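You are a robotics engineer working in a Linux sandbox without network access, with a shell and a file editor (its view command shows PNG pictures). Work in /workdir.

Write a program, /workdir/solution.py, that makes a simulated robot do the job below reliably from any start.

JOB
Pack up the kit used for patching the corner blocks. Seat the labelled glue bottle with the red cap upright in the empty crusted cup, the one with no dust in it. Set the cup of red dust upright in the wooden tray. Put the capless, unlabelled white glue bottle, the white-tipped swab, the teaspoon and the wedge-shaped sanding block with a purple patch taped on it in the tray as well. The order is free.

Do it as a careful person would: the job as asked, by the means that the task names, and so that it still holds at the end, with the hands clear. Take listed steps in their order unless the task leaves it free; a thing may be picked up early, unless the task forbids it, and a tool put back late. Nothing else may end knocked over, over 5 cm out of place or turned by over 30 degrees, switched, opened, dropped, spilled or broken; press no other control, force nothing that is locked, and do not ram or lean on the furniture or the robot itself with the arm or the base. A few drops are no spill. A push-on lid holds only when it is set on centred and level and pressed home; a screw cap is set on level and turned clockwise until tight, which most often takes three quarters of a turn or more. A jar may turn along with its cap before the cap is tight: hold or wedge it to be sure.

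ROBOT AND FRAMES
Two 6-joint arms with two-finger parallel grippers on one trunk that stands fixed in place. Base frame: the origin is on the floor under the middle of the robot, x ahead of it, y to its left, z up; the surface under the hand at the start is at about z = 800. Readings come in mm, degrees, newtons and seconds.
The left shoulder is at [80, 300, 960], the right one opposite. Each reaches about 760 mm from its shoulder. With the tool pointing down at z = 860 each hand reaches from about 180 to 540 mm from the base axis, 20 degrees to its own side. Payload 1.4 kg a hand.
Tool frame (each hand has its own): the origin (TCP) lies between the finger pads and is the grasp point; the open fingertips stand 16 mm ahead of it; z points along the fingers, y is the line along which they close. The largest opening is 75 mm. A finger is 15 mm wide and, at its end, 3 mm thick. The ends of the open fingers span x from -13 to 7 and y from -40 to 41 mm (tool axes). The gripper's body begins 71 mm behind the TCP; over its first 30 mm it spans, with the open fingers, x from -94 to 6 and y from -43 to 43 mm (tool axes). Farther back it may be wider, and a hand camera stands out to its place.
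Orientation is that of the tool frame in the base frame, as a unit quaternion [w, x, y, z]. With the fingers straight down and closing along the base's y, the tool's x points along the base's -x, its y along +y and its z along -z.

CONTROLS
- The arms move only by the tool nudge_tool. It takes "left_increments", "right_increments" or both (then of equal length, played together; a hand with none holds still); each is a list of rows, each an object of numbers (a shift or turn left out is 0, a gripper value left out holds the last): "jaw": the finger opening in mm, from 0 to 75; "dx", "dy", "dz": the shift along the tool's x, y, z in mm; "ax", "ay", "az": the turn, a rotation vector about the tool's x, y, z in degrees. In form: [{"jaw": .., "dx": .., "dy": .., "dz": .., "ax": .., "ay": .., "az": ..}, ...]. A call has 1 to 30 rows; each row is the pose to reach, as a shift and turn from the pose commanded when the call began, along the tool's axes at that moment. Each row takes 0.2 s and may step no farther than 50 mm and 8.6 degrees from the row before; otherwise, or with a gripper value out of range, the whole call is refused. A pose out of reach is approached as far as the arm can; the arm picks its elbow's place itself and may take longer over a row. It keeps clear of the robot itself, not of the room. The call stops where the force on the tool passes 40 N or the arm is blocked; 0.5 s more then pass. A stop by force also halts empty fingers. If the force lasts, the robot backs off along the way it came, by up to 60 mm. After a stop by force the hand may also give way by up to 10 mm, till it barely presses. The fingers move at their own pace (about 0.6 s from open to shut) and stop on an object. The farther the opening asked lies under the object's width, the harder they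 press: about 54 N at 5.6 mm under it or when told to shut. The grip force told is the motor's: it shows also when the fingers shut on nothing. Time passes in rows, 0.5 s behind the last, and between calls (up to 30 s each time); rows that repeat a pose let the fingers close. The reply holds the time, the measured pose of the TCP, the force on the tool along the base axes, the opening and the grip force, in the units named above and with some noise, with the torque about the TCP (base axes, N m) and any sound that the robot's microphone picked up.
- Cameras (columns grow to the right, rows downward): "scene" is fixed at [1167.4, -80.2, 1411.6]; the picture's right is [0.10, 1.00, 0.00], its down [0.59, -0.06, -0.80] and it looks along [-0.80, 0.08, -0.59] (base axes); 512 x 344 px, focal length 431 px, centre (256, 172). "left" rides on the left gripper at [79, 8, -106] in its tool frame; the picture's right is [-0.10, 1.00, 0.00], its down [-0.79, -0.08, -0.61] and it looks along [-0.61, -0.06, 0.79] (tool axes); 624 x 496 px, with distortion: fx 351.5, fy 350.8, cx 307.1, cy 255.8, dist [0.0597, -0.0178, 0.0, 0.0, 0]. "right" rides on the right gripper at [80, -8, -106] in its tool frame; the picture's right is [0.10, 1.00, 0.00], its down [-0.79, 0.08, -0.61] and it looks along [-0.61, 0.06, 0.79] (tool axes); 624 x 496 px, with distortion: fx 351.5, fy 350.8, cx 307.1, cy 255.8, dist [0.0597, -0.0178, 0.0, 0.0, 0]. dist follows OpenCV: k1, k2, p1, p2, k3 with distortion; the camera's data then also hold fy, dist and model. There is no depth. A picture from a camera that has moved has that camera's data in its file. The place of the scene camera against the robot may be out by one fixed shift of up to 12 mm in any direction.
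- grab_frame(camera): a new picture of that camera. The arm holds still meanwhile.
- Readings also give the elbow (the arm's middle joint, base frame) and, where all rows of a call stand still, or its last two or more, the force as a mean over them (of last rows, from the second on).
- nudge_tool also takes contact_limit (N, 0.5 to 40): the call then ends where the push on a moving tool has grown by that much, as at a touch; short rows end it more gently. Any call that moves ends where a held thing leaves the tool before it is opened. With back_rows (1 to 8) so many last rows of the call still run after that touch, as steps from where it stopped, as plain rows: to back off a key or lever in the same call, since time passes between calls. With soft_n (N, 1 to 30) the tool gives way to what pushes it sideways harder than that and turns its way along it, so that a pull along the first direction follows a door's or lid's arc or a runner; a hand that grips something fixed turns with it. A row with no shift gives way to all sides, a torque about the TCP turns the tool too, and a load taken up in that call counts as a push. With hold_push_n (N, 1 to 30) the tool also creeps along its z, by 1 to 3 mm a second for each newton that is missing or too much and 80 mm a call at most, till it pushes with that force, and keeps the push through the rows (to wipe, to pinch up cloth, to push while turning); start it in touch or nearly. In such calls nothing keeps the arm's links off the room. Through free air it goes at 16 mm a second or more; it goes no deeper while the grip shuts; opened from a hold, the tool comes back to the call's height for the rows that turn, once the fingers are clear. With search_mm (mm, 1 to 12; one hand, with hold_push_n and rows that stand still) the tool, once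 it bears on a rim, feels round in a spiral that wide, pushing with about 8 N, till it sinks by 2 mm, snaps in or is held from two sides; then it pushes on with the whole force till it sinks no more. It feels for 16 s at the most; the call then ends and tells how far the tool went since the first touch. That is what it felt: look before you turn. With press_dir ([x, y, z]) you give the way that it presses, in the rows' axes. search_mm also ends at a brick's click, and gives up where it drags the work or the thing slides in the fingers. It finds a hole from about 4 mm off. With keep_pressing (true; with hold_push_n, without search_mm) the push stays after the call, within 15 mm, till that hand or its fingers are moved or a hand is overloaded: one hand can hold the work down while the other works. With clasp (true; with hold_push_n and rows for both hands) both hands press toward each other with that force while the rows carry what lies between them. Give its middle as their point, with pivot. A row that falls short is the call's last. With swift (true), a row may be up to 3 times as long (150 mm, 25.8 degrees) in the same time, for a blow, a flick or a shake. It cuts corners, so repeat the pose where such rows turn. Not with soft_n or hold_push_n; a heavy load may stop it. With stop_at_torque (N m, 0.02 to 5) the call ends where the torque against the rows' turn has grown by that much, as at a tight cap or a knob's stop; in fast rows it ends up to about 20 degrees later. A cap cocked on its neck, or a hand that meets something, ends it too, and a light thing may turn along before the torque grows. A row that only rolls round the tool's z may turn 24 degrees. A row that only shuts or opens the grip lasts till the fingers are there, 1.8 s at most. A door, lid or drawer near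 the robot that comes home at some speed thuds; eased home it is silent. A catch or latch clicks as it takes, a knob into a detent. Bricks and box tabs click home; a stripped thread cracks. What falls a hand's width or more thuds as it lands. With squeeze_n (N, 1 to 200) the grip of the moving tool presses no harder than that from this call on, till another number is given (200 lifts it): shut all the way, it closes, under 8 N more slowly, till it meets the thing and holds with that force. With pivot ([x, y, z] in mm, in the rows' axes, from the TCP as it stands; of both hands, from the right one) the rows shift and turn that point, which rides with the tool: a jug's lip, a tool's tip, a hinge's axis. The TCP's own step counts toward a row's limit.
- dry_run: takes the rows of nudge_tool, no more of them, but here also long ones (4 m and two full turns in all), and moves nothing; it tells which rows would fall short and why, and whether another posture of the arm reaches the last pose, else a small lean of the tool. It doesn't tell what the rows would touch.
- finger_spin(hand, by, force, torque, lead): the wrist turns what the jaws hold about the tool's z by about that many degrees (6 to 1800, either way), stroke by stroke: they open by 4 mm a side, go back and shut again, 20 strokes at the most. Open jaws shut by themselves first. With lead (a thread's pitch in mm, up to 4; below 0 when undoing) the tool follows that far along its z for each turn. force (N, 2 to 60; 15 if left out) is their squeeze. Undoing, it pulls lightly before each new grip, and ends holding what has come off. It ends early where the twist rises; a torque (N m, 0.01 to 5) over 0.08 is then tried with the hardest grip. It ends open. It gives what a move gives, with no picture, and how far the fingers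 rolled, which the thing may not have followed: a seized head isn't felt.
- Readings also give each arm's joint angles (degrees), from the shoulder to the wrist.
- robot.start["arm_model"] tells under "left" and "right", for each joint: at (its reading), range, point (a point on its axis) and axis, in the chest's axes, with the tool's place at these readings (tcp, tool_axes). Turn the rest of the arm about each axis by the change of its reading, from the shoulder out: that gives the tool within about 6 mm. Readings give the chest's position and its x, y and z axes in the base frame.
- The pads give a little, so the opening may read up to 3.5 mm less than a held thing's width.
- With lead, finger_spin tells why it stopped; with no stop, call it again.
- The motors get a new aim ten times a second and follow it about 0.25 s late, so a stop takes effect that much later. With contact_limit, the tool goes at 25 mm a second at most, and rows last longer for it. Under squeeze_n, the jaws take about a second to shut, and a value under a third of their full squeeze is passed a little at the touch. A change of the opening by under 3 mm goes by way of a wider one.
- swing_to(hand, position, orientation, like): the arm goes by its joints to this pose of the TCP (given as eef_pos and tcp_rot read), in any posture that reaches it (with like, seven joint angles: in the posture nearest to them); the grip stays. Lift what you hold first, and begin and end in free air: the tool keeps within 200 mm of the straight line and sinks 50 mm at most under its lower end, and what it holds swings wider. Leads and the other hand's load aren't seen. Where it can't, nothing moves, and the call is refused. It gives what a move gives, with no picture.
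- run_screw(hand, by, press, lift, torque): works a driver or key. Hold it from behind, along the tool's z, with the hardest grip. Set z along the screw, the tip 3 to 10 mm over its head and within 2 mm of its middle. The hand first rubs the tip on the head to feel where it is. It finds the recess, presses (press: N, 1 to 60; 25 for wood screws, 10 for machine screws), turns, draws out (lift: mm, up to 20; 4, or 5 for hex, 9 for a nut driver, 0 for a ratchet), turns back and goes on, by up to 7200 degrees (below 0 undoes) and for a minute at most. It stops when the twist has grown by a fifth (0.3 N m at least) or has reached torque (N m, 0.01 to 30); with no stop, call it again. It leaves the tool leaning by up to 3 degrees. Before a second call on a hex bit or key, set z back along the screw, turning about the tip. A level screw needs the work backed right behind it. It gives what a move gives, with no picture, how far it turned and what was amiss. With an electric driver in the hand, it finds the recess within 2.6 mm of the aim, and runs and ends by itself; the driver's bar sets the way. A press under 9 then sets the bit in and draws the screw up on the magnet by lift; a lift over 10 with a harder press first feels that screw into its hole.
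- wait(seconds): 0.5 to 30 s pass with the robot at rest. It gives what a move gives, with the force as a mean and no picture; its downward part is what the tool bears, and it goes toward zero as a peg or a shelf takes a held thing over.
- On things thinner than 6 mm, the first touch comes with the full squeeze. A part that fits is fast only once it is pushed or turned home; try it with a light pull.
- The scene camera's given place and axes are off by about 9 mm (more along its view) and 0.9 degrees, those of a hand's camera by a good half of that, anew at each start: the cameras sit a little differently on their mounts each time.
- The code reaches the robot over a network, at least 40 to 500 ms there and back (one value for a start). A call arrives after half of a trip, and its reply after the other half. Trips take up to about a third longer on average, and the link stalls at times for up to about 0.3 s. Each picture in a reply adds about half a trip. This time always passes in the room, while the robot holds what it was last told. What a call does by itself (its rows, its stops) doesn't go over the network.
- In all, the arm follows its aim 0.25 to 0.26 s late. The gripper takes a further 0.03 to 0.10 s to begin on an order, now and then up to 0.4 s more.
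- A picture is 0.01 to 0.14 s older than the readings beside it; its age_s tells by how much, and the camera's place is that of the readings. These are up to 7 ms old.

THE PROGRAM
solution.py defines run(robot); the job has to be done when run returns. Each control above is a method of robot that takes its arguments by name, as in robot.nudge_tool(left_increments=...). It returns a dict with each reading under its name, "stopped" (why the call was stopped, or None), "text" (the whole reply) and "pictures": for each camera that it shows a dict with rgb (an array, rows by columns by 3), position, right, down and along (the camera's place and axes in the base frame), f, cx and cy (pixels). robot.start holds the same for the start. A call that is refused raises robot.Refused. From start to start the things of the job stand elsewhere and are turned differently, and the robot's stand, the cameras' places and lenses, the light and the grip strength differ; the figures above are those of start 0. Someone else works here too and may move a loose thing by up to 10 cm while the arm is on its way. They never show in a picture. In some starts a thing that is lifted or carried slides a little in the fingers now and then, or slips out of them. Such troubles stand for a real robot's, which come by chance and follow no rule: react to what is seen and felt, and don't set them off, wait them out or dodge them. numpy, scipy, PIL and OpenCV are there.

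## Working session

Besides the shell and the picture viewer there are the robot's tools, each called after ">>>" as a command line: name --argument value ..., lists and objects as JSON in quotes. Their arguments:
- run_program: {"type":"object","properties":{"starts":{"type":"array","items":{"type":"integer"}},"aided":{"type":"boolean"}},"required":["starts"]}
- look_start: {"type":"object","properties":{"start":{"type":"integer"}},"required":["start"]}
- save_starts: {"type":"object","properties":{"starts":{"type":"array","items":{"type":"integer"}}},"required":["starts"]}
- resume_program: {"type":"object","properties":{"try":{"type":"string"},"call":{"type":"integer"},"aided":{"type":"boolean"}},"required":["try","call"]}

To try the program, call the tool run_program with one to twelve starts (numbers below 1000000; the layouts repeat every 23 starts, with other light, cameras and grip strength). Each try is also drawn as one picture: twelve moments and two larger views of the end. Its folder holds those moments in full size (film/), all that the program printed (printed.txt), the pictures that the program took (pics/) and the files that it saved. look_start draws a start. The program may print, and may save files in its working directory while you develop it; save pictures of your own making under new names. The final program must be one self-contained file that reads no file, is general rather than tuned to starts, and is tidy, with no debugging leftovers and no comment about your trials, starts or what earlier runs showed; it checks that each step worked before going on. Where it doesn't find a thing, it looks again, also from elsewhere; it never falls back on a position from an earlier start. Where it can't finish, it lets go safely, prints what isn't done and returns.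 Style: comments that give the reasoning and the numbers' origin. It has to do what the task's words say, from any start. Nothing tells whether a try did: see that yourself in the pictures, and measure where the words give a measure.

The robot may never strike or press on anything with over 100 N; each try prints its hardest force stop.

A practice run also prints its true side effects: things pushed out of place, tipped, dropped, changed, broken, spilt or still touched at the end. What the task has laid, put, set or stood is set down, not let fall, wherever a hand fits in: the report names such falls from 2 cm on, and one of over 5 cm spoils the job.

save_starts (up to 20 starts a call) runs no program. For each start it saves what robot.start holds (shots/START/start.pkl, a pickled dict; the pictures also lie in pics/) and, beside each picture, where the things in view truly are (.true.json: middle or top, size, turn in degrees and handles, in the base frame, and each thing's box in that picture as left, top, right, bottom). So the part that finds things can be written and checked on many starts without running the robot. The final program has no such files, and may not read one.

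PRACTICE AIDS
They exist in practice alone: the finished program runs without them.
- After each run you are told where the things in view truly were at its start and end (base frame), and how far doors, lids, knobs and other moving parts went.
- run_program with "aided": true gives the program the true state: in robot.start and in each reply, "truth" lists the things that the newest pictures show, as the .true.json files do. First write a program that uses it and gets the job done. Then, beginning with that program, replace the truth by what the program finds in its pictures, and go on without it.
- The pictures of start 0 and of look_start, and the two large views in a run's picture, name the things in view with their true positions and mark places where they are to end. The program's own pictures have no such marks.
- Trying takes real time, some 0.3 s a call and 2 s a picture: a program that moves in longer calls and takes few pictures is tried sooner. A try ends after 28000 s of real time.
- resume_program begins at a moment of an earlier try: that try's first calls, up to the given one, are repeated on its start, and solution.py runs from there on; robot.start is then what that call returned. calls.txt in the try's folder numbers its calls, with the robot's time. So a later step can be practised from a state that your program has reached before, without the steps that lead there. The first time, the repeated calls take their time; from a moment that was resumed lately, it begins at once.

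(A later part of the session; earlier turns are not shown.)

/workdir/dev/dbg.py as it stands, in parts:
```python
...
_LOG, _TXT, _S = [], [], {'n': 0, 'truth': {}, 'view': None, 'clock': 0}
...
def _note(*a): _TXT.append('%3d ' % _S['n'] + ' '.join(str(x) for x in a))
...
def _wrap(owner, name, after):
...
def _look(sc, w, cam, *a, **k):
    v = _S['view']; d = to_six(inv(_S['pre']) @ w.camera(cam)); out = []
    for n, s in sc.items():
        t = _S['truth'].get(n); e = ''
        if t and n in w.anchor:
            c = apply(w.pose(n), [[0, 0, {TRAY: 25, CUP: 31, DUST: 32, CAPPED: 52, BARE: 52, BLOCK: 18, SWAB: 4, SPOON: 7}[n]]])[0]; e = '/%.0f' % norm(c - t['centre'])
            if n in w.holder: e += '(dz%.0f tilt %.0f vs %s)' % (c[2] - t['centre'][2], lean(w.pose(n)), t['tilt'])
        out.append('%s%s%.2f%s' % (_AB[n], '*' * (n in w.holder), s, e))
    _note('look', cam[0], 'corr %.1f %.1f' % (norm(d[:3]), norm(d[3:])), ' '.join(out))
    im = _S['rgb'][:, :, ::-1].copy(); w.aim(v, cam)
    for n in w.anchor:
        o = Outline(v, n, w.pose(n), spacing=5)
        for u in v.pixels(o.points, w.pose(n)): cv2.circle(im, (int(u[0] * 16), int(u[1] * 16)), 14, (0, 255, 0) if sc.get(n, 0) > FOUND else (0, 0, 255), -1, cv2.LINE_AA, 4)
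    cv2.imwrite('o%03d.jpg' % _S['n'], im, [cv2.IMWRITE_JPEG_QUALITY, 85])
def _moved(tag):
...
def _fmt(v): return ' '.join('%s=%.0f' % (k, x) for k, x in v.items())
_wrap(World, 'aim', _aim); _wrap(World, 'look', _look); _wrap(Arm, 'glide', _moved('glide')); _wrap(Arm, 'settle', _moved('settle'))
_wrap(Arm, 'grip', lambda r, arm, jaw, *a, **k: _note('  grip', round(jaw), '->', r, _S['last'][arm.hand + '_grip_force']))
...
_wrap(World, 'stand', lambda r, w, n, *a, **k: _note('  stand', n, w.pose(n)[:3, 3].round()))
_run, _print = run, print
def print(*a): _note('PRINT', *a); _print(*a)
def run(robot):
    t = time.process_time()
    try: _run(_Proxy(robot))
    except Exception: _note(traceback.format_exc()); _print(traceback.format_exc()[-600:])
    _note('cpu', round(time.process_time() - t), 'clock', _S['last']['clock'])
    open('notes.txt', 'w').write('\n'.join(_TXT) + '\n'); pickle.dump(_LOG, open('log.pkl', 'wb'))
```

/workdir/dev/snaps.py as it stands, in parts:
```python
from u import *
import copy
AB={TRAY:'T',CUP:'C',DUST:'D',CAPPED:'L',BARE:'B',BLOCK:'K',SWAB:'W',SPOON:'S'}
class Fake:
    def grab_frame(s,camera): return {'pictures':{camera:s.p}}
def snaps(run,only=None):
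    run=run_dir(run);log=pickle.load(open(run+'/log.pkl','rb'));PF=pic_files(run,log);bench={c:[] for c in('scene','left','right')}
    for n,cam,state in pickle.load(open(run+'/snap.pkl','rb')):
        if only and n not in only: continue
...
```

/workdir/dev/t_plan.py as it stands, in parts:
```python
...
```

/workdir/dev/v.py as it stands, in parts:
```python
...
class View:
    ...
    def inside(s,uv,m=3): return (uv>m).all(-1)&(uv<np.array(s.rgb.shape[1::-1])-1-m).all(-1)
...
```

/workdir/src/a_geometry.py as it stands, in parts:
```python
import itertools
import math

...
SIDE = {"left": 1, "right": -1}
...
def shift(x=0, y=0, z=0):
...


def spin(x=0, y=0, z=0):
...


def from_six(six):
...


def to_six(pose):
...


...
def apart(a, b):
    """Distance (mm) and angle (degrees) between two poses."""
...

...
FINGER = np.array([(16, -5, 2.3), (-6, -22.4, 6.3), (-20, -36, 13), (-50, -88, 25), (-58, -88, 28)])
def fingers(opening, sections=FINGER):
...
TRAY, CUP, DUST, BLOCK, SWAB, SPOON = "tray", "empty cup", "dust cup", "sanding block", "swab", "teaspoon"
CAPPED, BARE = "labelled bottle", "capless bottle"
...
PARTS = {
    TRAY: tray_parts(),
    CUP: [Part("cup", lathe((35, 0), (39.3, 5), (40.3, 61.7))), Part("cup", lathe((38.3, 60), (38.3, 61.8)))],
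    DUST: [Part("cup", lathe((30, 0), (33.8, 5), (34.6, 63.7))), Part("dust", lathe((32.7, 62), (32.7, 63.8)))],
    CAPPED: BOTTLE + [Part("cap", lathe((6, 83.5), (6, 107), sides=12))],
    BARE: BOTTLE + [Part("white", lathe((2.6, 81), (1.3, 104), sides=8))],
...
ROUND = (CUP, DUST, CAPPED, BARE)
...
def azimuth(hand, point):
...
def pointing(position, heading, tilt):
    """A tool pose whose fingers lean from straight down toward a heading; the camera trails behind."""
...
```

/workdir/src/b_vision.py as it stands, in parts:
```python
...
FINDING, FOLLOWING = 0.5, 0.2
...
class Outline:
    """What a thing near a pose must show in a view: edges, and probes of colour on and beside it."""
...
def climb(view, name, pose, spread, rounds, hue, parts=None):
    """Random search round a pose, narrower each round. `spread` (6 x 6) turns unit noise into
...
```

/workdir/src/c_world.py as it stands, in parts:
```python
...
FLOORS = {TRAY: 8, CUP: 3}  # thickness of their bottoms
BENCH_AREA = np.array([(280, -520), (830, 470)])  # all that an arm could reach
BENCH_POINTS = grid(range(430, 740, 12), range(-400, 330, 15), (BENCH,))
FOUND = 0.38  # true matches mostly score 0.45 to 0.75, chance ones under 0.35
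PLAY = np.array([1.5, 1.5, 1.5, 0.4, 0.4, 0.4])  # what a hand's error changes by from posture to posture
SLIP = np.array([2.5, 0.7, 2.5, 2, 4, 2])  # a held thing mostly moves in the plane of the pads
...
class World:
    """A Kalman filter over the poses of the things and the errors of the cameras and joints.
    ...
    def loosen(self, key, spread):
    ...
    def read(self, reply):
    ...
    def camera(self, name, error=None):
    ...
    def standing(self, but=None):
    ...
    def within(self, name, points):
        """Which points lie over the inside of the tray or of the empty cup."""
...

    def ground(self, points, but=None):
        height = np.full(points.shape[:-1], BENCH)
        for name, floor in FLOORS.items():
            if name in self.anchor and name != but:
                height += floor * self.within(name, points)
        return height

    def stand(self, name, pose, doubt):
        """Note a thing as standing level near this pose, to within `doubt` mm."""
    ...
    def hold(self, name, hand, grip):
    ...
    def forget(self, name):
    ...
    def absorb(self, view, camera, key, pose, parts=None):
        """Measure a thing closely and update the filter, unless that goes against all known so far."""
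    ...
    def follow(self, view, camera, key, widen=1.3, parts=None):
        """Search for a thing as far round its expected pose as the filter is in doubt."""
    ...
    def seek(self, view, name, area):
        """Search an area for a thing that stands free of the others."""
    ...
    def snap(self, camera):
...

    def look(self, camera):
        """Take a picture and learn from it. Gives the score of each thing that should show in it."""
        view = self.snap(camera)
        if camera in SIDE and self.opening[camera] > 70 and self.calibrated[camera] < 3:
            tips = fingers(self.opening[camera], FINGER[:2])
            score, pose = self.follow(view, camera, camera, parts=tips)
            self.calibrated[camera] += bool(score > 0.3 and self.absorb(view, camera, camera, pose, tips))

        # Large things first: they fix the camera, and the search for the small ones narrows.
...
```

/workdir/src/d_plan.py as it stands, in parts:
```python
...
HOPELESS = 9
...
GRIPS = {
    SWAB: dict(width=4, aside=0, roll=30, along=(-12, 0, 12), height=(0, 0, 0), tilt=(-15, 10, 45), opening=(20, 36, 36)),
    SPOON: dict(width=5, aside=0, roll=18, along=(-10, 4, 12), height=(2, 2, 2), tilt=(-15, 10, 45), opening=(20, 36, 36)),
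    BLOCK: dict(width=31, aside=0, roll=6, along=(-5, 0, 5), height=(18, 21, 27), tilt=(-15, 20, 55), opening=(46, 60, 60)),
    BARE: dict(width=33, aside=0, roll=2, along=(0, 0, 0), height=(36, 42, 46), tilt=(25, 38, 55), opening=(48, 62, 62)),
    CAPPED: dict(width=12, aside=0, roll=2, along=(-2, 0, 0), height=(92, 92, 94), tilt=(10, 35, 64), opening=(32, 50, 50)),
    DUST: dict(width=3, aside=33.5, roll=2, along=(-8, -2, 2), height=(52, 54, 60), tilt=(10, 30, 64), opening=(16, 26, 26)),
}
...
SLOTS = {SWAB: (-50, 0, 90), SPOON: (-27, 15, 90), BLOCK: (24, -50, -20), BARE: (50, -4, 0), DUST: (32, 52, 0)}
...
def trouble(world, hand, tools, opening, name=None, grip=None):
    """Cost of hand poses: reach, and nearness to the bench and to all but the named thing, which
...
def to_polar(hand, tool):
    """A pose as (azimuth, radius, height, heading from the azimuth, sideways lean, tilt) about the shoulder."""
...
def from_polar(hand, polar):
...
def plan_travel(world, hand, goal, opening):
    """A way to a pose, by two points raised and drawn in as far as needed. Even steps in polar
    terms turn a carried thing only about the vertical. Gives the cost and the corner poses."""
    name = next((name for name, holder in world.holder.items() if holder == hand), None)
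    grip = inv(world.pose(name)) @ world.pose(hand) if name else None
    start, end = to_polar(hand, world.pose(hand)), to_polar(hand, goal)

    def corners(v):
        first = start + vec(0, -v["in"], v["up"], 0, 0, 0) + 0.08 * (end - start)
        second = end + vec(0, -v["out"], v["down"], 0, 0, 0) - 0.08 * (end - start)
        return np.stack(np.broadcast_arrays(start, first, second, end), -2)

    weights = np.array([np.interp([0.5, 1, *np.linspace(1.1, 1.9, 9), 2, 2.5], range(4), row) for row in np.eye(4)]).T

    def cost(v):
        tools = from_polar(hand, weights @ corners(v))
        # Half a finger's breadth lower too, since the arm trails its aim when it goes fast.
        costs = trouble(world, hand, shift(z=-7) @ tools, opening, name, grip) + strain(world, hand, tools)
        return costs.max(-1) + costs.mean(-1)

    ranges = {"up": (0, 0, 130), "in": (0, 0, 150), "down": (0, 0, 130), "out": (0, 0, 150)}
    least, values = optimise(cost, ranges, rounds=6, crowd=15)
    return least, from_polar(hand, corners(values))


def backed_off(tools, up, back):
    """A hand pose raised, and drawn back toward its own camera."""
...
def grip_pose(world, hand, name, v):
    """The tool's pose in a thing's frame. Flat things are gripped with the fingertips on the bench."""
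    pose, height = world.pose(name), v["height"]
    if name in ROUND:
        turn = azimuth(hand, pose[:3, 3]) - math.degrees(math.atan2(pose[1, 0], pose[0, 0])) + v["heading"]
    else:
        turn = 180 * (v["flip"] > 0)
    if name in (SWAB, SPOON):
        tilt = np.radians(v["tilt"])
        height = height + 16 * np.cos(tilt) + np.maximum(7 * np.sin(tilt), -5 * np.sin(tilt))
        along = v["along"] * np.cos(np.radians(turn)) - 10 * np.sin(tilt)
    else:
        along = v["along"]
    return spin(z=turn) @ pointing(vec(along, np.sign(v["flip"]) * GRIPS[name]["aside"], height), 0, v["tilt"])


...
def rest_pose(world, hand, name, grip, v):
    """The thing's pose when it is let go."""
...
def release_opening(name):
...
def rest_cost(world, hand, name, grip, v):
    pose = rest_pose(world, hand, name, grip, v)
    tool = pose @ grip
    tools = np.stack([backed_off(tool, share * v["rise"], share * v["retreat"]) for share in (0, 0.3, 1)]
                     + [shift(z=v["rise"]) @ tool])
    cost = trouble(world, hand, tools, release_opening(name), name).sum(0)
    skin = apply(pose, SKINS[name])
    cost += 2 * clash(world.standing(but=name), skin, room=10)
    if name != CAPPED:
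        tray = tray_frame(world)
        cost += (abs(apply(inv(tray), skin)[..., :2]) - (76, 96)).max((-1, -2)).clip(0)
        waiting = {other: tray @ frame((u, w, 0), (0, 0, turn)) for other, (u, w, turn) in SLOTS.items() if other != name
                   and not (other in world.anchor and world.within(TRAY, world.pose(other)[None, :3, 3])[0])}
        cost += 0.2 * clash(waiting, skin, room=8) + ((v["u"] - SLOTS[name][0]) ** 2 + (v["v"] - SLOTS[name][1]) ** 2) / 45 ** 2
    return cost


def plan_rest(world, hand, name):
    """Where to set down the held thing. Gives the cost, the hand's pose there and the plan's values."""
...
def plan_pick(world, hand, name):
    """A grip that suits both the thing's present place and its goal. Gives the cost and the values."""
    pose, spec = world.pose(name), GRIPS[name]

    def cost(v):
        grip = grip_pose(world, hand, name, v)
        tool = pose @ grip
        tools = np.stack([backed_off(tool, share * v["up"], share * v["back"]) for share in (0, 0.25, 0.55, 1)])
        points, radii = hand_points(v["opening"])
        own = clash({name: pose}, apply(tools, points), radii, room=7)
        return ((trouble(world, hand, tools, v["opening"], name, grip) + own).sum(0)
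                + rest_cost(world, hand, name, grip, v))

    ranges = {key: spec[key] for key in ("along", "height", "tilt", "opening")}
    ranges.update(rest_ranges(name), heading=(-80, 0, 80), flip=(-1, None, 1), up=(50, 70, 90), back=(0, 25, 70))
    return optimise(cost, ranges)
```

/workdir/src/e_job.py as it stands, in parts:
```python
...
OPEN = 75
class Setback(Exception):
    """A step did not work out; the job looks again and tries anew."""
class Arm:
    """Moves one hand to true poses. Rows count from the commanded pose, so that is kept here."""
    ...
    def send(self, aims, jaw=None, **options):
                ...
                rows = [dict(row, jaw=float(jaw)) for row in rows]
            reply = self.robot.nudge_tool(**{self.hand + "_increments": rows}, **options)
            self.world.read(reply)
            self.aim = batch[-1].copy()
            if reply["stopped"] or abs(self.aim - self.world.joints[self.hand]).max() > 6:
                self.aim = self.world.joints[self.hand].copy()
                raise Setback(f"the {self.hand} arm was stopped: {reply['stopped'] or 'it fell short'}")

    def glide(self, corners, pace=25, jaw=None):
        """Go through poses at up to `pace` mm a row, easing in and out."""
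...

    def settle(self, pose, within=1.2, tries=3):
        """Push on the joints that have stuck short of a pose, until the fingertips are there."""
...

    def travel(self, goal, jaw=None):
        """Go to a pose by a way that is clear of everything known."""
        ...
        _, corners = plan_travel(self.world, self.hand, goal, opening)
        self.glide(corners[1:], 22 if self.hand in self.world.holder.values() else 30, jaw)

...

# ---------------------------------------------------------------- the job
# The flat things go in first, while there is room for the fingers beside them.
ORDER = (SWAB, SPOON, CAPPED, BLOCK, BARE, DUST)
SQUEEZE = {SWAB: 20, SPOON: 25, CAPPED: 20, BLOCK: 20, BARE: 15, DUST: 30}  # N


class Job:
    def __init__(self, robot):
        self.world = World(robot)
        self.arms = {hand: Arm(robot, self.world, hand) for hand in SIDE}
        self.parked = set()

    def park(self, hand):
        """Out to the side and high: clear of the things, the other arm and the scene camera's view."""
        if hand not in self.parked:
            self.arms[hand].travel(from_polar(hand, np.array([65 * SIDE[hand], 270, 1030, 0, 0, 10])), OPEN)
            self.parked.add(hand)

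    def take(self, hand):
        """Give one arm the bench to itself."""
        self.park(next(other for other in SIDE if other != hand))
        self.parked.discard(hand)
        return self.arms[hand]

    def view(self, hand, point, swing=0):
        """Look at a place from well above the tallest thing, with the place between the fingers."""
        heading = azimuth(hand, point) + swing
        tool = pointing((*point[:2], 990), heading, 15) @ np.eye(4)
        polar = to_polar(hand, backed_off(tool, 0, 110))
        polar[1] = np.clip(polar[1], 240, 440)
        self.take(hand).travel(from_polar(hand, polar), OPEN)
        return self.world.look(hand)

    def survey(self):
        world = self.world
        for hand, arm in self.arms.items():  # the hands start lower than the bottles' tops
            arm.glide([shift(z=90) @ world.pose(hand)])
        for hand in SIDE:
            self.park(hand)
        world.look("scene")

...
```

View /workdir/view/s.png

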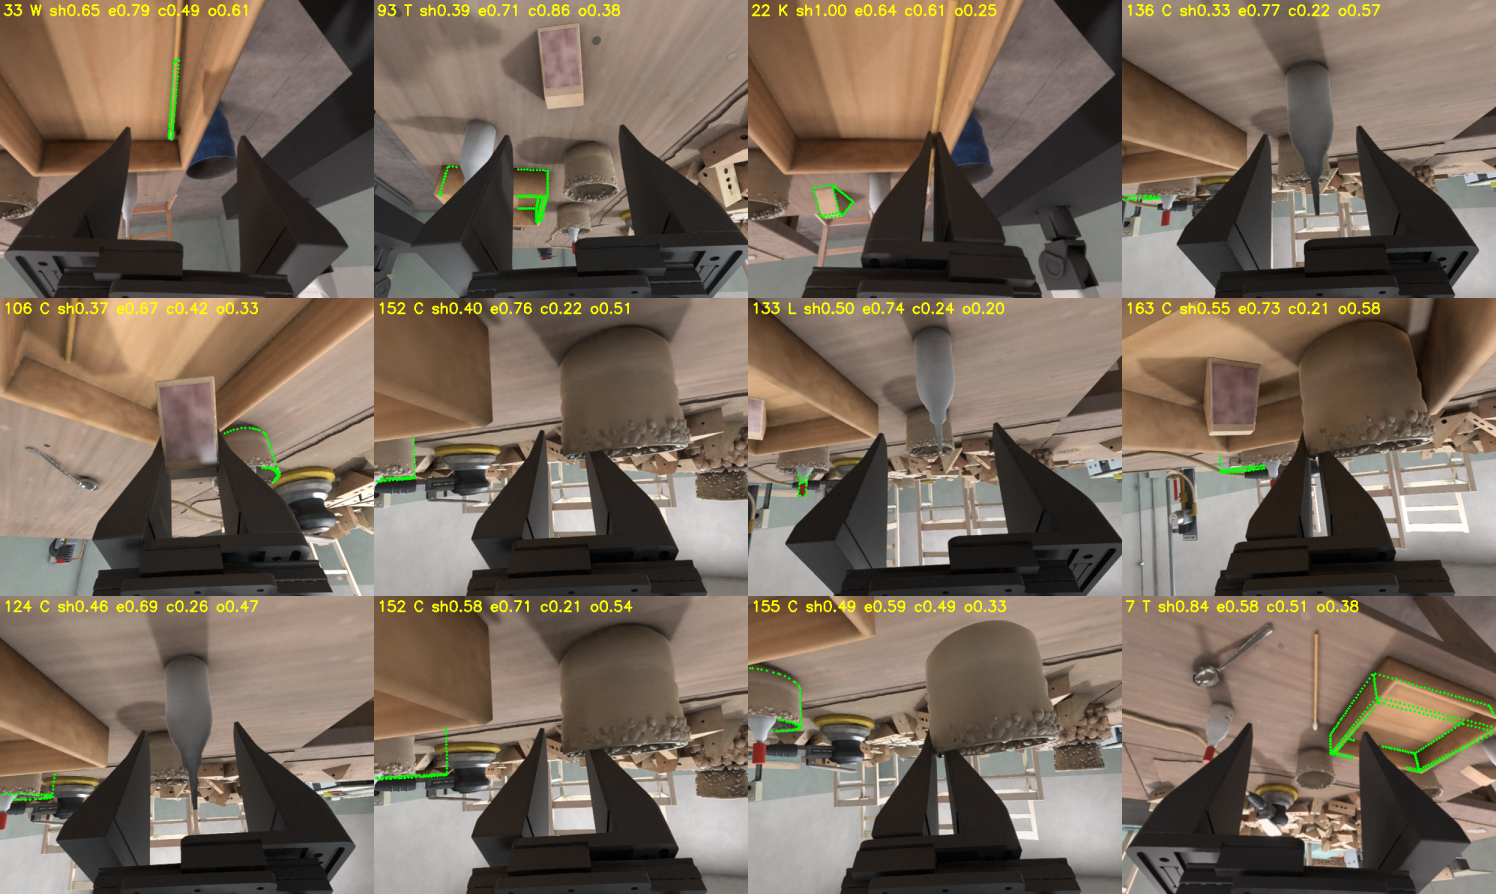

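```bash
cd /workdir && python3 - <<'E'
p='src/c_world.py';s=open(p).read()
i=s.index('    def look(self, camera):')
s=s[:i]+'''    def roam(self, view, camera, name, keenly):
        """The best match for a thing that has slid in the fingers or been moved, by up to 10 cm."""
        if name in self.holder:
            return self.follow(view, camera, name, widen=4)
        pose = self.pose(name)
        spread = np.diag([12, 12, 0, 0, 0, 8 * (name not in ROUND)])
        score, there = self.seek(view, name, (pose[:2, 3] - 130, pose[:2, 3] + 130))
        matches = [climb(view, name, there, spread / 8, 2, FOLLOWING)] if score > FOUND else []
        if keenly:  # colour can't be relied on from close by, so edges alone are tried as well
            matches += [climb(view, name, pose, spread * k, 6, FOLLOWING) for k in (1, 1, 2.5, 2.5)]
        return max((match for match in matches if Outline(view, name, match[1]).share > 0.4),
                   key=lambda match: match[0], default=(0.0, pose))

    def relocate(self, name, pose):
        if name in self.holder:
            return self.hold(name, self.holder[name], inv(pose) @ self.pose(self.holder[name]))
        was = self.pose(name)
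        riders = {other: at for other, at in self.standing(but=name).items() if name in FLOORS and self.inside(other, name)}
        self.stand(name, pose, 15)
        for other, at in riders.items():
            self.stand(other, self.pose(name) @ inv(was) @ at, 10)

    def look(self, camera, *focus):
        """Take a picture and learn from it, with most care for the things in focus.
        Gives the score of each thing that it shows, and 0 for one that it should show but doesn't."""
        view = self.snap(camera)
        if camera in SIDE and self.opening[camera] > 70 and self.calibrated[camera] < 3:
            tips = fingers(self.opening[camera], FINGER[:2])
            score, pose = self.follow(view, camera, camera, parts=tips)
            self.calibrated[camera] += bool(score > KEPT and self.absorb(view, camera, camera, pose, tips))

        # Large things first: they fix the camera, and the search for the small ones narrows.
        scores, doubtful = {}, []
        for name in [name for name in PARTS if name in self.anchor]:
            outline = Outline(view, name, self.pose(name))
            if not outline.usable or outline.share < (0.15 if name in focus else 0.3):
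                continue
            if name in self.holder:
                self.loosen(name, SLIP / 2)
            scores[name], pose = self.follow(view, camera, name)
            if name in focus or not (scores[name] > SURE and self.absorb(view, camera, name, pose)):
                doubtful.append(name)

        for name in doubtful:
            score, pose = self.follow(view, camera, name)
            other, there = self.roam(view, camera, name, name in focus)
            fits = KEPT < score > other - 0.06 and self.absorb(view, camera, name, pose)
            if not fits and other > KEPT:
                self.relocate(name, there)
                score, fits = other, self.absorb(view, camera, name, there)
            scores[name] = score * fits

        for name in [name for name in PARTS if name not in self.anchor]:
            score, pose = self.seek(view, name, BENCH_AREA)
            if score > FOUND:
                self.stand(name, pose, 40)
                scores[name] = score * self.absorb(view, camera, name, pose)
        return scores
'''
s=s.replace('''FOUND = 0.38  # true matches mostly score 0.45 to 0.75, chance ones under 0.35
''','''FOUND = 0.38  # in finding, true matches mostly score 0.45 to 0.75, chance ones under 0.35
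KEPT, SURE = 0.33, 0.5  # in following, true ones score 0.4 to 0.8, and bare bench about 0.15
''')
s=s.replace('''    def ground(self, points, but=None):''','''    def inside(self, name, box):
        return name in self.anchor and box in self.anchor and bool(self.within(box, self.pose(name)[None, :3, 3])[0])

    def held(self, hand):
        return next((name for name, holder in self.holder.items() if holder == hand), None)

    def ground(self, points, but=None):''')
open(p,'w').write(s)

p='src/d_plan.py';s=open(p).read()
s=s.replace('''    name = next((name for name, holder in world.holder.items() if holder == hand), None)
''','''    name = world.held(hand)
''')
s=s.replace('''for other, (u, w, turn) in SLOTS.items() if other != name
                   and not (other in world.anchor and world.within(TRAY, world.pose(other)[None, :3, 3])[0])}''','''for other, (u, w, turn) in SLOTS.items()
                   if other != name and not world.inside(other, TRAY)}''')
s=s.replace("SWAB: dict(width=4, aside=0, roll=30, along=(-12, 0, 12),","SWAB: dict(width=4, aside=0, roll=30, skew=0, along=(-18, -8, 4),")
s=s.replace("SPOON: dict(width=5, aside=0, roll=18,","SPOON: dict(width=5, aside=0, roll=18, skew=0,")
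s=s.replace("BLOCK: dict(width=31, aside=0, roll=6,","BLOCK: dict(width=31, aside=0, roll=6, skew=35,").replace("opening=(46, 60, 60)","opening=(46, 60, 72)")
s=s.replace("aside=0, roll=2,","aside=0, roll=2, skew=0,").replace("aside=33.5, roll=2,","aside=33.5, roll=2, skew=0,")
s=s.replace('''        along = v["along"] * np.cos(np.radians(turn)) - 10 * np.sin(tilt)
''','''        # The spoon is held at its balance; the swab so that its end shows in the hand's camera.
        along = v["along"] * (np.cos(np.radians(turn)) if name == SPOON else 1) - 10 * np.sin(tilt)
''')
s=s.replace("        tool = pose @ grip\n        tools = np.stack([backed_off(tool, share * v[\"up\"]","        tool = pose @ spin(z=v[\"skew\"]) @ grip\n        tools = np.stack([backed_off(tool, share * v[\"up\"]")
s=s.replace('''        return ((trouble(world, hand, tools, v["opening"], name, grip) + own).sum(0)
                + rest_cost(world, hand, name, grip, v))''','''        return ((trouble(world, hand, tools, v["opening"], name, grip) + own).sum(0)
                + (v["skew"] / 25) ** 2 + rest_cost(world, hand, name, grip, v))''')
s=s.replace('''heading=(-80, 0, 80), flip=(-1, None, 1), up''','''skew=(-spec["skew"], 0, spec["skew"]),
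                  heading=(-80, 0, 80), flip=(-1, None, 1), up''')
open(p,'w').write(s)

p='src/e_job.py';s=open(p).read()
i=s.index('    def settle(');j=s.index('    def travel(')
s=s[:i]+s[j:]
s=s.replace("22 if self.hand in self.world.holder.values() else 30","22 if self.world.held(self.hand) else 30")
s=s.replace('''            reply = self.robot.nudge_tool(**{self.hand + "_increments": rows}, **options)
''','''            try:
                reply = self.robot.nudge_tool(**{self.hand + "_increments": rows}, **options)
            except self.robot.Refused as refusal:
                raise Setback(f"a move of the {self.hand} arm was refused: {refusal}") from None
''')
i=s.index('# ---------------------------------------------------------------- the job')
s=s[:i]+'''# ---------------------------------------------------------------- the job
# The flat things go in first, while there is room for the fingers beside them.
GOALS = {SWAB: TRAY, SPOON: TRAY, CAPPED: CUP, BLOCK: TRAY, BARE: TRAY, DUST: TRAY}
SQUEEZE = {SWAB: 20, SPOON: 25, CAPPED: 20, BLOCK: 20, BARE: 15, DUST: 30}  # N
LOOKOUTS = [(480, -250), (640, -200), (560, -30), (480, 250), (650, 200), (600, 30), (420, -400), (420, 400)]


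class Job:
    def __init__(self, robot):
        self.world = World(robot)
        self.arms = {hand: Arm(robot, self.world, hand) for hand in SIDE}
        self.parked = set()
        self.origin = {}  # where each thing was picked up

    def park(self, hand):
        """Out to the side and high: clear of the things, the other arm and the scene camera's view."""
        if hand not in self.parked:
            self.arms[hand].travel(from_polar(hand, np.array([65 * SIDE[hand], 270, 1030, 0, 0, 10])), OPEN)
            self.parked.add(hand)

    def take(self, hand):
        """Give one arm the bench to itself."""
        self.park(next(other for other in SIDE if other != hand))
        self.parked.discard(hand)
        return self.arms[hand]

    def nearer_hand(self, point):
        middle = self.world.pose(TRAY)[1, 3] if TRAY in self.world.anchor else 0
        return "left" if point[1] > middle else "right"

    def view(self, hand, point, *focus, swing=0):
        """Look at a place from well above the tallest thing, with the place between the fingers."""
        tool = pointing((*point[:2], 990), azimuth(hand, np.asarray(point)) + swing, 15)
        polar = to_polar(hand, backed_off(tool, 0, 110))
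        polar[1] = np.clip(polar[1], 240, 440)
        self.take(hand).travel(from_polar(hand, polar), OPEN)
        return self.world.look(hand, *focus)

    def overview(self):
        for hand in SIDE:
            self.park(hand)
        return self.world.look("scene")

    def survey(self):
        for hand, arm in self.arms.items():  # the hands start lower than the bottles' tops
            arm.glide([shift(z=90) @ self.world.pose(hand)])
        self.overview()
        self.hunt(*PARTS)

    def hunt(self, *names, near=None):
        """Look all over the bench until these things are known."""
        def missing():
            return any(name not in self.world.anchor for name in names)

        if near is not None:
            self.overview()
        for point in LOOKOUTS if near is None else sorted(LOOKOUTS, key=lambda p: norm(p - near[:2])):
            if missing():
                self.view(self.nearer_hand(point), point)

    def find(self, name):
        """Get a good look at a thing, wherever it has got to."""
        world = self.world
        for _ in range(2):
            point = None
            for swing in (0, 30, -30) * (name in world.anchor):
                point = world.pose(name)[:3, 3]
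                if self.view(self.nearer_hand(point), point, name, swing=swing).get(name):
                    return
            world.forget(name)
            self.hunt(name, near=point)
        raise Setback(f"the {name} was not found")

    def choose_hand(self, name):
        costs = {}
        for hand in sorted(SIDE, key=lambda hand: hand != self.nearer_hand(self.world.pose(name)[:3, 3])):
            costs[hand] = plan_pick(self.world, hand, name)[0] + len(costs)
            if costs[hand] < 3:
                break
        return min(costs, key=costs.get)

    def pick(self, hand, name):
        """Come down on a thing in stages, checking at each that it is still where the plan has it."""
        world, arm = self.world, self.take(hand)
        cost, plan = plan_pick(world, hand, name)
        if cost > HOPELESS:
            raise Setback(f"there is no safe grip on the {name}")
        planned = world.pose(name)

        def tool(share):
            pose = world.pose(name) @ spin(z=plan["skew"]) @ grip_pose(world, hand, name, plan)
            return backed_off(pose, share * plan["up"], share * plan["back"])

        def check(tolerance):
            seen = world.look(hand, name).get(name)
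            distance, angle = apart(planned, world.pose(name))
            if not seen or distance > tolerance or (angle > 12 and name not in ROUND):
                raise Setback(f"the {name} is not where it was seen")

        arm.travel(tool(1), OPEN)
        check(20)
        planned = world.pose(name)
        arm.grip(plan["opening"])
        arm.glide([tool(0.7), tool(0.35)], 12)
        check(12)
        arm.glide([tool(0.15), tool(0)], 8)
        check(12)
        # Closing centres the thing and squares it to the pads; the rest of the miss stays in the grip.
        miss = from_six(to_six(inv(tool(0)) @ world.pose(hand)) * (1, 0, 1, 0, 1, 0))
        way_up, self.origin[name] = [tool(0.25), tool(1)], world.pose(name) @ spin(z=plan["skew"])
        grip = grip_pose(world, hand, name, plan) @ miss
        arm.grip(0, SQUEEZE[name])
        if not self.feels(hand, name):
            raise Setback(f"the fingers missed the {name}")
        world.hold(name, hand, grip)
        arm.glide(way_up, 10)
        self.check_hold(hand, name)

    def feels(self, hand, name):
        """Whether the fingers are stopped by something of about the thing's width."""
        return max(GRIPS[name]["width"] - 8, 0.8) < self.world.opening[hand] < GRIPS[name]["width"] + 9

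    def check_hold(self, hand, name, *focus):
        if not self.feels(hand, name):
            raise Setback(f"the {name} slipped out of the fingers")
        return self.world.look(hand, name, *focus)

    def put(self, hand, name):
        """Carry the held thing over its goal, look at both, and set it down."""
        world, arm, box = self.world, self.arms[hand], GOALS[name]

        def grip():
            return inv(world.pose(name)) @ world.pose(hand)

        def above(height):
            return shift(z=height) @ rest_pose(world, hand, name, grip(), plan) @ grip()

        def as_planned():
            seen = self.check_hold(hand, name, box)
            return (seen.get(box, 1) and norm((above(0) - world.pose(hand))[:2, 3]) < 15
                    and rest_cost(world, hand, name, grip(), plan) < cost + 2)

        for _ in range(3):
            cost, _, plan = plan_rest(world, hand, name)
            if cost > HOPELESS:
                raise Setback(f"there is no safe place for the {name}")
            arm.travel(above(plan["rise"]))
            if as_planned():
                break
        else:
            raise Setback(f"the {box} is not where it was seen")
        arm.glide([above(plan["rise"] - 10), above(12)], 10)
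        if not as_planned():
            raise Setback(f"the {name} or the {box} has shifted")
        self.set_down(hand, name, above(0), plan["rise"], plan["retreat"])
        if not world.look(hand, name).get(name):
            self.find(name)

    def set_down(self, hand, name, tool, rise, retreat):
        """Aiming 3 mm too low makes sure of the touch; the soft arm then presses with 2 N or so."""
        world, arm = self.world, self.arms[hand]
        arm.glide([shift(z=6) @ tool, shift(z=-3) @ tool], 4)
        rests = world.pose(name)
        arm.grip(release_opening(name))
        world.stand(name, rests, 5)
        here = world.pose(hand)
        arm.glide([backed_off(here, share * rise, share * retreat) for share in (0.3, 1)], 10)
        arm.grip(OPEN)

    def recover(self):
        """After a setback: note what was lost, and lift the working hand clear."""
        world = self.world
        for hand in set(SIDE) - self.parked:
            arm, name = self.arms[hand], world.held(hand)
            if name and not self.feels(hand, name):
                world.stand(name, world.pose(name), 15)
                name = None
            if not name and world.opening[hand] < 70:
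                arm.grip(min(world.opening[hand] + 11, OPEN) if world.opening[hand] < 15 else world.opening[hand])
            here = world.pose(hand)
            if here[2, 3] < 950:
                rise = min(70, 970 - here[2, 3])
                arm.glide([backed_off(here, share * rise, share * 20) for share in (0.3, 1)], 10)

    def put_back(self, name):
        """Leave a thing that can't be delivered where it came from."""
        hand = self.world.holder[name]
        tool = self.origin[name] @ inv(self.world.pose(name)) @ self.world.pose(hand)
        self.arms[hand].travel(shift(z=60) @ tool)
        self.arms[hand].glide([shift(z=12) @ tool], 10)
        self.set_down(hand, name, tool, 70, 20)

    def done(self, name):
        return name not in self.world.holder and self.world.inside(name, GOALS[name])

    def fetch(self, name):
        world = self.world
        if name not in world.holder:
            if GOALS[name] not in world.anchor:
                self.find(GOALS[name])
            self.find(name)
            if self.done(name):
                return
            self.pick(self.choose_hand(name), name)
        self.put(world.holder[name], name)

    def attempt(self, step, *arguments):
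        try:
            step(*arguments)
        except Setback as setback:
            print(f"Setback: {setback}.")
            with contextlib.suppress(Setback):
                self.recover()


def run(robot):
    job = Job(robot)
    job.attempt(job.survey)
    for name in GOALS:
        for _ in range(4):
            if not job.done(name):
                job.attempt(job.fetch, name)
        if name in job.world.holder:
            job.attempt(job.put_back, name)
    job.attempt(job.overview)
    for name in GOALS:
        if not job.done(name):
            print(f"Not done: the {name} is not in the {GOALS[name]}.")
'''
open(p,'w').write(s)
p='src/a_geometry.py';s=open(p).read()
s=s.replace("import itertools\n","import contextlib\nimport itertools\n",1);open(p,'w').write(s)

p='dev/dbg.py';s=open(p).read()
s=s.replace("; _wrap(Arm, 'settle', _moved('settle'))","")
s=s.replace("if sc.get(n, 0) > FOUND else","if sc.get(n, 0) > 0 else")
s=s.replace("_run, _print = run, print","""import copy
_SNAP, _snap0 = [], World.snap
def _snap(w, cam):
    _SNAP.append((_S['n'] + 1, cam, copy.deepcopy({k: v for k, v in w.__dict__.items() if k != 'robot'}))); return _snap0(w, cam)
World.snap = _snap
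_wrap(World, 'relocate', lambda r, w, n, *a, **k: _note('  RELOCATE', n))
_run, _print = run, print""")
s=s.replace("pickle.dump(_LOG, open('log.pkl', 'wb'))","pickle.dump(_LOG, open('log.pkl', 'wb')); pickle.dump(_SNAP, open('snap.pkl', 'wb'))")
s=s.replace("def print(*a): _note('PRINT', *a); _print(*a)","def print(*a): _note('PRINT', *a); _print(_S['n'], *a)")
open(p,'w').write(s)
E
python3 build.py dbg && python3 dev/t_plan.py
```

```text
 0 W  0.3/ 0.1 t31 (-45,  0) | S  0.7/ 0.3 t26 (-20, 16) | L  0.2/ 0.0 t58 ( -2, -0) | K  0.8/ 0.3 t35 ( 29,-41) | B  0.5/ 0.4 t40 ( 50,  0) | D  3.5/ 0.6 t63 ( 37, 55) | 4s
 1 W  0.1/ 0.1 t14 (-45, -0) | S  0.8/ 0.3 t 8 (-24, 13) | L  0.0/ 0.0 t45 ( -1,  0) | K  0.7/ 0.1 t35 ( 27,-40) | B  0.4/ 0.4 t39 ( 50,  1) | D  2.0/ 0.4 t49 ( 31, 53) | 4s
 2 W  0.2/ 0.1 t31 (-44, -0) | S  0.9/ 0.3 t26 (-17, 17) | L  0.2/ 0.0 t58 ( -1, -0) | K  6.0/ 4.3 t44 ( 19, -3) | B  2.1/ 1.8 t39 ( 53, -8) | D 11.3/ 7.7 t56 (-38, 23) | 4s
 3 W  0.1/ 0.0 t21 (-46, -0) | S  0.5/ 0.3 t19 (-19, 16) | L  0.1/ 0.0 t48 ( -1, -0) | K  1.1/ 0.7 t22 ( 27,-30) | B  1.3/ 1.1 t33 ( 53,  4) | D  1.2/ 0.4 t45 ( 27, 55) | 4s
 4 W  0.1/ 0.0 t20 (-47,  0) | S  0.3/ 0.1 t16 (-24, 16) | L  0.0/ 0.0 t45 ( -1,  0) | K  0.4/ 0.1 t31 ( 22,-40) | B  0.2/ 0.2 t39 ( 50, -1) | D  1.7/ 0.5 t58 ( 31, 55) | 4s
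 5 W  0.1/ 0.0 t16 (-47,  0) | S  0.1/ 0.1 t17 (-23, 15) | L  0.0/ 0.0 t40 ( -0, -0) | K  0.2/ 0.1 t22 ( 22,-41) | B  0.7/ 0.6 t37 ( 53, -0) | D  1.1/ 0.3 t41 ( 34, 54) | 4s
 6 W  0.6/ 0.1 t11 (-46,  0) | S  0.4/ 0.2 t19 (-20, 16) | L  0.0/ 0.0 t46 ( -1, -0) | K  0.8/ 0.7 t31 ( 26,-30) | B  1.0/ 0.9 t41 ( 52,  2) | D  1.1/ 0.3 t45 ( 25, 55) | 3s
 7 W  0.2/ 0.1 t16 (-45, -0) | S  0.6/ 0.3 t23 (-17, 17) | L  0.1/ 0.0 t49 ( -0,  0) | K  0.9/ 0.6 t33 ( 27,-40) | B  1.3/ 1.2 t33 ( 54,  4) | D  1.7/ 0.7 t47 ( 28, 57) | 4s
 8 W  0.1/ 0.0 t21 (-47,  0) | S  0.2/ 0.2 t21 (-23, 15) | L  0.1/ 0.0 t48 ( -0, -0) | K  2.4/ 0.1 t39 ( 28,-40) | B  0.5/ 0.4 t36 ( 49, -0) | D  1.2/ 0.4 t49 ( 33, 55) | 4s
 9 W  0.1/ 0.0 t16 (-49, -1) | S  0.1/ 0.1 t14 (-25, 16) | L  0.0/ 0.0 t39 (  0, -0) | K  0.3/ 0.1 t21 ( 24,-40) | B  0.3/ 0.3 t37 ( 49, -1) | D  1.1/ 0.3 t44 ( 34, 54) | 4s
10 W  0.1/ 0.0 t17 (-47, -0) | S  0.1/ 0.1 t17 (-24, 15) | L  0.0/ 0.0 t39 ( -0,  0) | K  0.1/ 0.0 t23 ( 23,-42) | B  0.2/ 0.2 t36 ( 51, -1) | D  1.1/ 0.2 t46 ( 33, 52) | 4s
11 W  0.1/ 0.0 t22 (-46, -1) | S  0.5/ 0.3 t20 (-19, 16) | L  0.1/ 0.0 t48 ( -1, -0) | K  1.0/ 0.7 t31 ( 25,-41) | B  1.5/ 1.2 t37 ( 54,  1) | D  1.4/ 0.2 t53 ( 28, 53) | 4s
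12 W  0.2/ 0.1 t27 (-46, -0) | S  0.8/ 0.3 t32 (-19, 16) | L  0.1/ 0.0 t53 ( -1, -0) | K  0.9/ 0.4 t23 ( 26,-41) | B  1.5/ 1.4 t37 ( 55,  0) | D  0.8/ 0.1 t46 ( 28, 52) | 4s
13 W  0.3/ 0.2 t27 (-43, -1) | S  0.6/ 0.4 t24 (-21, 16) | L  0.2/ 0.0 t58 ( -2, -1) | K  1.0/ 0.3 t30 ( 22,-40) | B  0.5/ 0.3 t39 ( 50, -1) | D  1.8/ 0.6 t52 ( 35, 54) | 4s
14 W  0.5/ 0.0 t27 (-46,  0) | S  0.6/ 0.2 t28 (-20, 17) | L  0.1/ 0.0 t52 ( -1, -1) | K  0.7/ 0.5 t29 ( 32,-44) | B  3.5/ 3.2 t42 (  6, 12) | D  2.7/ 1.9 t43 ( 35, 58) | 4s
15 W  0.2/ 0.1 t20 (-45, -1) | S  0.6/ 0.3 t23 (-21, 16) | L  0.2/ 0.0 t55 ( -1, -0) | K  4.6/ 4.0 t36 ( 16, -2) | B  2.1/ 1.7 t43 ( 54,-10) | D 10.5/ 6.4 t62 (-34, 61) | 3s
16 W  0.1/ 0.0 t16 (-46,  1) | S  1.0/ 0.2 t23 (-20, 14) | L  0.0/ 0.0 t45 ( -1, -0) | K  0.8/ 0.5 t33 ( 29,-31) | B  1.3/ 1.0 t38 ( 53,  2) | D  1.5/ 0.5 t55 ( 26, 53) | 4s
17 W  0.0/ 0.0 t16 (-46,  0) | S  0.6/ 0.2 t28 (-20, 16) | L  0.0/ 0.0 t37 (  0,  0) | K  0.7/ 0.4 t26 ( 26,-41) | B  1.1/ 1.0 t36 ( 54,  0) | D  0.8/ 0.0 t44 ( 27, 52) | 4s
18 W  0.2/ 0.1 t22 (-44,  1) | S  0.7/ 0.4 t30 (-18, 16) | L  0.2/ 0.0 t55 ( -1, -1) | K  4.1/ 3.6 t40 ( 17,  2) | B  2.7/ 2.0 t47 ( 34,-61) | D 13.2/ 6.6 t61 (-37, 58) | 4s
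19 W  0.2/ 0.1 t24 (-46, -0) | S  0.3/ 0.2 t21 (-22, 15) | L  0.2/ 0.0 t55 ( -1, -0) | K  1.6/ 1.2 t44 ( 10,-43) | B  0.9/ 0.5 t40 ( 49, -0) | D  1.3/ 0.5 t48 ( 35, 54) | 4s
20 W  0.2/ 0.1 t27 (-45, -0) | S  0.8/ 0.3 t29 (-21, 17) | L  0.1/ 0.0 t52 ( -1, -0) | K  0.9/ 0.5 t23 ( 27,-42) | B  1.8/ 1.3 t34 ( 55,  1) | D  0.8/ 0.0 t46 ( 25, 52) | 5s
21 W  0.1/ 0.0 t16 (-49, -0) | S  0.1/ 0.1 t18 (-25, 14) | L  0.0/ 0.0 t39 ( -0,  0) | K  0.2/ 0.0 t30 ( 26,-41) | B  0.3/ 0.3 t39 ( 50, -1) | D  1.0/ 0.2 t43 ( 33, 54) | 3s
22 W  0.2/ 0.0 t32 (-47, -0) | S  0.5/ 0.1 t22 (-21, 16) | L  0.1/ 0.0 t48 ( -1, -0) | K  0.7/ 0.4 t31 ( 30,-43) | B  1.2/ 1.1 t37 ( 54,  4) | D  1.1/ 0.2 t47 ( 25, 52) | 4s
[0.16 0.55 0.07 0.84 1.15 1.3 ] [ 0.56  0.96  0.21  5.95  3.51 13.16]
```

>>> run_program --starts '[5,9,12,17]' --aided true

```text
start 5: the program ran to its end; ended at 413 s after 138 calls; force stops 0; side effects: none; picture: runs/008_start5/film.png
truly, at the start (base frame, mm): labelled thin-glue bottle middle [507.0, -297.0, 852.0], turned 2.0 degrees; taped sanding block middle [457.0, 312.0, 818.0], turned 14.0 degrees; wooden tray top [420.0, 20.0, 808.0], turned -92.0 degrees; red dust cup middle [613.0, 122.0, 832.0], turned 41.0 degrees; bare thin-glue bottle middle [344.0, 253.0, 852.0], turned 40.0 degrees; teaspoon middle [387.0, -347.0, 807.0], turned 5.0 degrees; glue swab middle [389.0, -194.0, 804.0], turned -78.0 degrees; wooden tray middle [420.0, 20.0, 825.0], turned -90.0 degrees; nozzle cap middle [507.0, -297.0, 895.0], turned 2.0 degrees; corner block middle [738.0, 256.0, 819.0], turned -142.0 degrees; corner block middle [762.0, 289.0, 819.0], turned 171.0 degrees; sander hose middle [698.0, -581.0, 821.0]; corner block middle [735.0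, 137.0, 822.0], turned 75.0 degrees; corner block middle [767.0, 177.0, 826.0], turned 127.0 degrees; corner block middle [798.0, 255.0, 822.0], turned -102.0 degrees; bottle cup middle [590.0, -80.0, 831.0], turned -90.0 degrees
truly, at the end (base frame, mm): labelled thin-glue bottle middle [586.0, -79.0, 856.0], turned 44.0 degrees; bottle cup top [590.0, -82.0, 803.0], turned -90.0 degrees; taped sanding block middle [457.0, 312.0, 818.0], turned 14.0 degrees; wooden tray top [420.0, 20.0, 808.0], turned -92.0 degrees; red dust cup middle [449.0, 70.0, 840.0], turned -6.0 degrees; bare thin-glue bottle middle [459.0, 15.0, 860.0], turned 51.0 degrees; teaspoon middle [387.0, -347.0, 807.0], turned 5.0 degrees; glue swab middle [366.0, 17.0, 812.0], turned -84.0 degrees
truly, parts that move: sander lever turns from 0 (shut) to 9 (open) degrees: -0 at the start, -0 to -0 on the way, -0 at the end; sander pad turns from 0 (shut) to 360 (open) degrees: 0 at the start, 0 to 0 on the way, 0 at the end
33 Setback: the teaspoon is not where it was seen.
42 Setback: the teaspoon is not where it was seen.
51 Setback: the teaspoon is not where it was seen.
60 Setback: the teaspoon is not where it was seen.
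87 Setback: there is no safe grip on the sanding block.
89 Setback: there is no safe grip on the sanding block.
91 Setback: there is no safe grip on the sanding block.
93 Setback: there is no safe grip on the sanding block.
138 Not done: the teaspoon is not in the tray.
138 Not done: the sanding block is not in the tray.

start 9: the program ran to its end; ended at 474 s after 177 calls; force stops 0; side effects: none; picture: runs/008_start9/film.png
truly, at the start (base frame, mm): labelled thin-glue bottle middle [532.0, -307.0, 852.0], turned -15.0 degrees; taped sanding block middle [596.0, 300.0, 818.0], turned -165.0 degrees; wooden tray top [420.0, 20.0, 808.0], turned -92.0 degrees; red dust cup middle [613.0, 210.0, 832.0], turned 75.0 degrees; bare thin-glue bottle middle [411.0, 207.0, 852.0], turned -17.0 degrees; teaspoon middle [350.0, -278.0, 807.0], turned 51.0 degrees; glue swab middle [433.0, -292.0, 804.0], turned -82.0 degrees; wooden tray middle [420.0, 20.0, 825.0], turned -90.0 degrees; nozzle cap middle [532.0, -307.0, 895.0], turned -15.0 degrees; corner block middle [738.0, 256.0, 819.0], turned -142.0 degrees; corner block middle [762.0, 289.0, 819.0], turned 171.0 degrees; corner block middle [735.0, 137.0, 822.0], turned 75.0 degrees; sander hose middle [698.0, -581.0, 821.0]; corner block middle [767.0, 177.0, 826.0], turned 127.0 degrees; corner block middle [798.0, 255.0, 822.0], turned -102.0 degrees; bottle cup middle [590.0, -80.0, 831.0], turned -90.0 degrees
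truly, at the end (base frame, mm): labelled thin-glue bottle middle [589.0, -79.0, 856.0], turned 19.0 degrees; bottle cup top [591.0, -82.0, 803.0], turned -90.0 degrees; taped sanding block middle [586.0, 296.0, 818.0], turned -168.0 degrees; wooden tray top [420.0, 20.0, 808.0], turned -92.0 degrees; red dust cup middle [448.0, 71.0, 840.0], turned 19.0 degrees; bare thin-glue bottle middle [466.0, 14.0, 860.0], turned -8.0 degrees; teaspoon middle [350.0, -278.0, 807.0], turned 51.0 degrees; glue swab middle [370.0, 17.0, 812.0], turned 94.0 degrees
truly, parts that move: sander lever turns from 0 (shut) to 9 (open) degrees: -0 at the start, -0 to -0 on the way, -0 at the end; sander pad turns from 0 (shut) to 360 (open) degrees: 0 at the start, 0 to 0 on the way, 0 at the end
34 Setback: the teaspoon is not where it was seen.
43 Setback: the teaspoon is not where it was seen.
52 Setback: the teaspoon is not where it was seen.
61 Setback: the teaspoon is not where it was seen.
104 Setback: the tray is not where it was seen.
111 Setback: the tray is not where it was seen.
118 Setback: the tray is not where it was seen.
125 Setback: the tray is not where it was seen.
177 Not done: the teaspoon is not in the tray.
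177 Not done: the sanding block is not in the tray.

start 12: the program ran to its end; ended at 445 s after 166 calls; force stops 0; side effects: none; picture: runs/008_start12/film.png
truly, at the start (base frame, mm): labelled thin-glue bottle middle [558.0, -127.0, 852.0], turned -40.0 degrees; bottle cup top [640.0, -32.0, 803.0], turned -90.0 degrees; taped sanding block middle [565.0, 288.0, 818.0], turned -139.0 degrees; red dust cup middle [694.0, 209.0, 832.0], turned -101.0 degrees; bare thin-glue bottle middle [405.0, 364.0, 852.0], turned -153.0 degrees; teaspoon middle [402.0, -303.0, 807.0], turned 108.0 degrees; glue swab middle [550.0, -229.0, 804.0], turned 43.0 degrees; nozzle cap middle [558.0, -127.0, 895.0], turned -40.0 degrees; wooden tray middle [470.0, 70.0, 825.0], turned -90.0 degrees; bottle cup middle [640.0, -30.0, 831.0], turned -90.0 degrees; corner block middle [788.0, 306.0, 819.0], turned -142.0 degrees; corner block middle [785.0, 187.0, 822.0], turned 75.0 degrees; sander hose middle [748.0, -531.0, 821.0]; corner block middle [817.0, 227.0, 826.0], turned 127.0 degrees
truly, at the end (base frame, mm): labelled thin-glue bottle middle [641.0, -29.0, 856.0], turned -39.0 degrees; bottle cup top [640.0, -32.0, 803.0], turned -90.0 degrees; taped sanding block middle [504.0, 232.0, 818.0], turned -139.0 degrees; wooden tray top [470.0, 70.0, 808.0], turned -92.0 degrees; red dust cup middle [495.0, 121.0, 840.0], turned -129.0 degrees; bare thin-glue bottle middle [517.0, 67.0, 860.0], turned -162.0 degrees; teaspoon middle [450.0, 84.0, 815.0], turned -85.0 degrees; glue swab middle [424.0, 74.0, 812.0], turned 96.0 degrees
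truly, parts that move: sander lever turns from 0 (shut) to 9 (open) degrees: -0 at the start, -0 to -0 on the way, -0 at the end; sander pad turns from 0 (shut) to 360 (open) degrees: 0 at the start, 0 to 0 on the way, 0 at the end
80 Setback: the sanding block is not where it was seen.
99 Setback: the sanding block or the tray has shifted.
106 Setback: the sanding block or the tray has shifted.
113 Setback: the sanding block or the tray has shifted.
166 Not done: the sanding block is not in the tray.

start 17: the program ran to its end; ended at 463 s after 160 calls; force stops 0; side effects: none; picture: runs/008_start17/film.png
truly, at the start (base frame, mm): labelled thin-glue bottle middle [507.0, -348.0, 852.0], turned 25.0 degrees; taped sanding block middle [545.0, 275.0, 818.0], turned 120.0 degrees; wooden tray top [420.0, -30.0, 808.0], turned -92.0 degrees; red dust cup middle [584.0, 98.0, 832.0], turned 128.0 degrees; bare thin-glue bottle middle [401.0, 143.0, 852.0], turned 173.0 degrees; teaspoon middle [454.0, -286.0, 807.0], turned 177.0 degrees; glue swab middle [381.0, -192.0, 804.0], turned 16.0 degrees; nozzle cap middle [507.0, -348.0, 895.0], turned 25.0 degrees; wooden tray middle [420.0, -30.0, 825.0], turned -90.0 degrees; corner block middle [738.0, 206.0, 819.0], turned -142.0 degrees; corner block middle [762.0, 239.0, 819.0], turned 171.0 degrees; sander hose middle [698.0, -631.0, 821.0]; corner block middle [735.0, 87.0, 822.0], turned 75.0 degrees; corner block middle [767.0, 127.0, 826.0], turned 127.0 degrees; corner block middle [798.0, 205.0, 822.0], turned -102.0 degrees
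truly, at the end (base frame, mm): labelled thin-glue bottle middle [589.0, -132.0, 856.0], turned 42.0 degrees; bottle cup top [590.0, -132.0, 803.0], turned -90.0 degrees; taped sanding block middle [546.0, 268.0, 818.0], turned 118.0 degrees; wooden tray top [420.0, -30.0, 808.0], turned -92.0 degrees; red dust cup middle [450.0, 10.0, 840.0], turned 91.0 degrees; bare thin-glue bottle middle [471.0, -37.0, 860.0], turned -161.0 degrees; teaspoon middle [399.0, -20.0, 815.0], turned -87.0 degrees; glue swab middle [368.0, -37.0, 812.0], turned 93.0 degrees
truly, parts that move: sander lever turns from 0 (shut) to 9 (open) degrees: -0 at the start, -0 to -0 on the way, -0 at the end; sander pad turns from 0 (shut) to 360 (open) degrees: 0 at the start, 0 to 0 on the way, 0 at the end
87 Setback: the tray is not where it was seen.
94 Setback: the tray is not where it was seen.
101 Setback: the tray is not where it was seen.
108 Setback: the tray is not where it was seen.
160 Not done: the sanding block is not in the tray.
```

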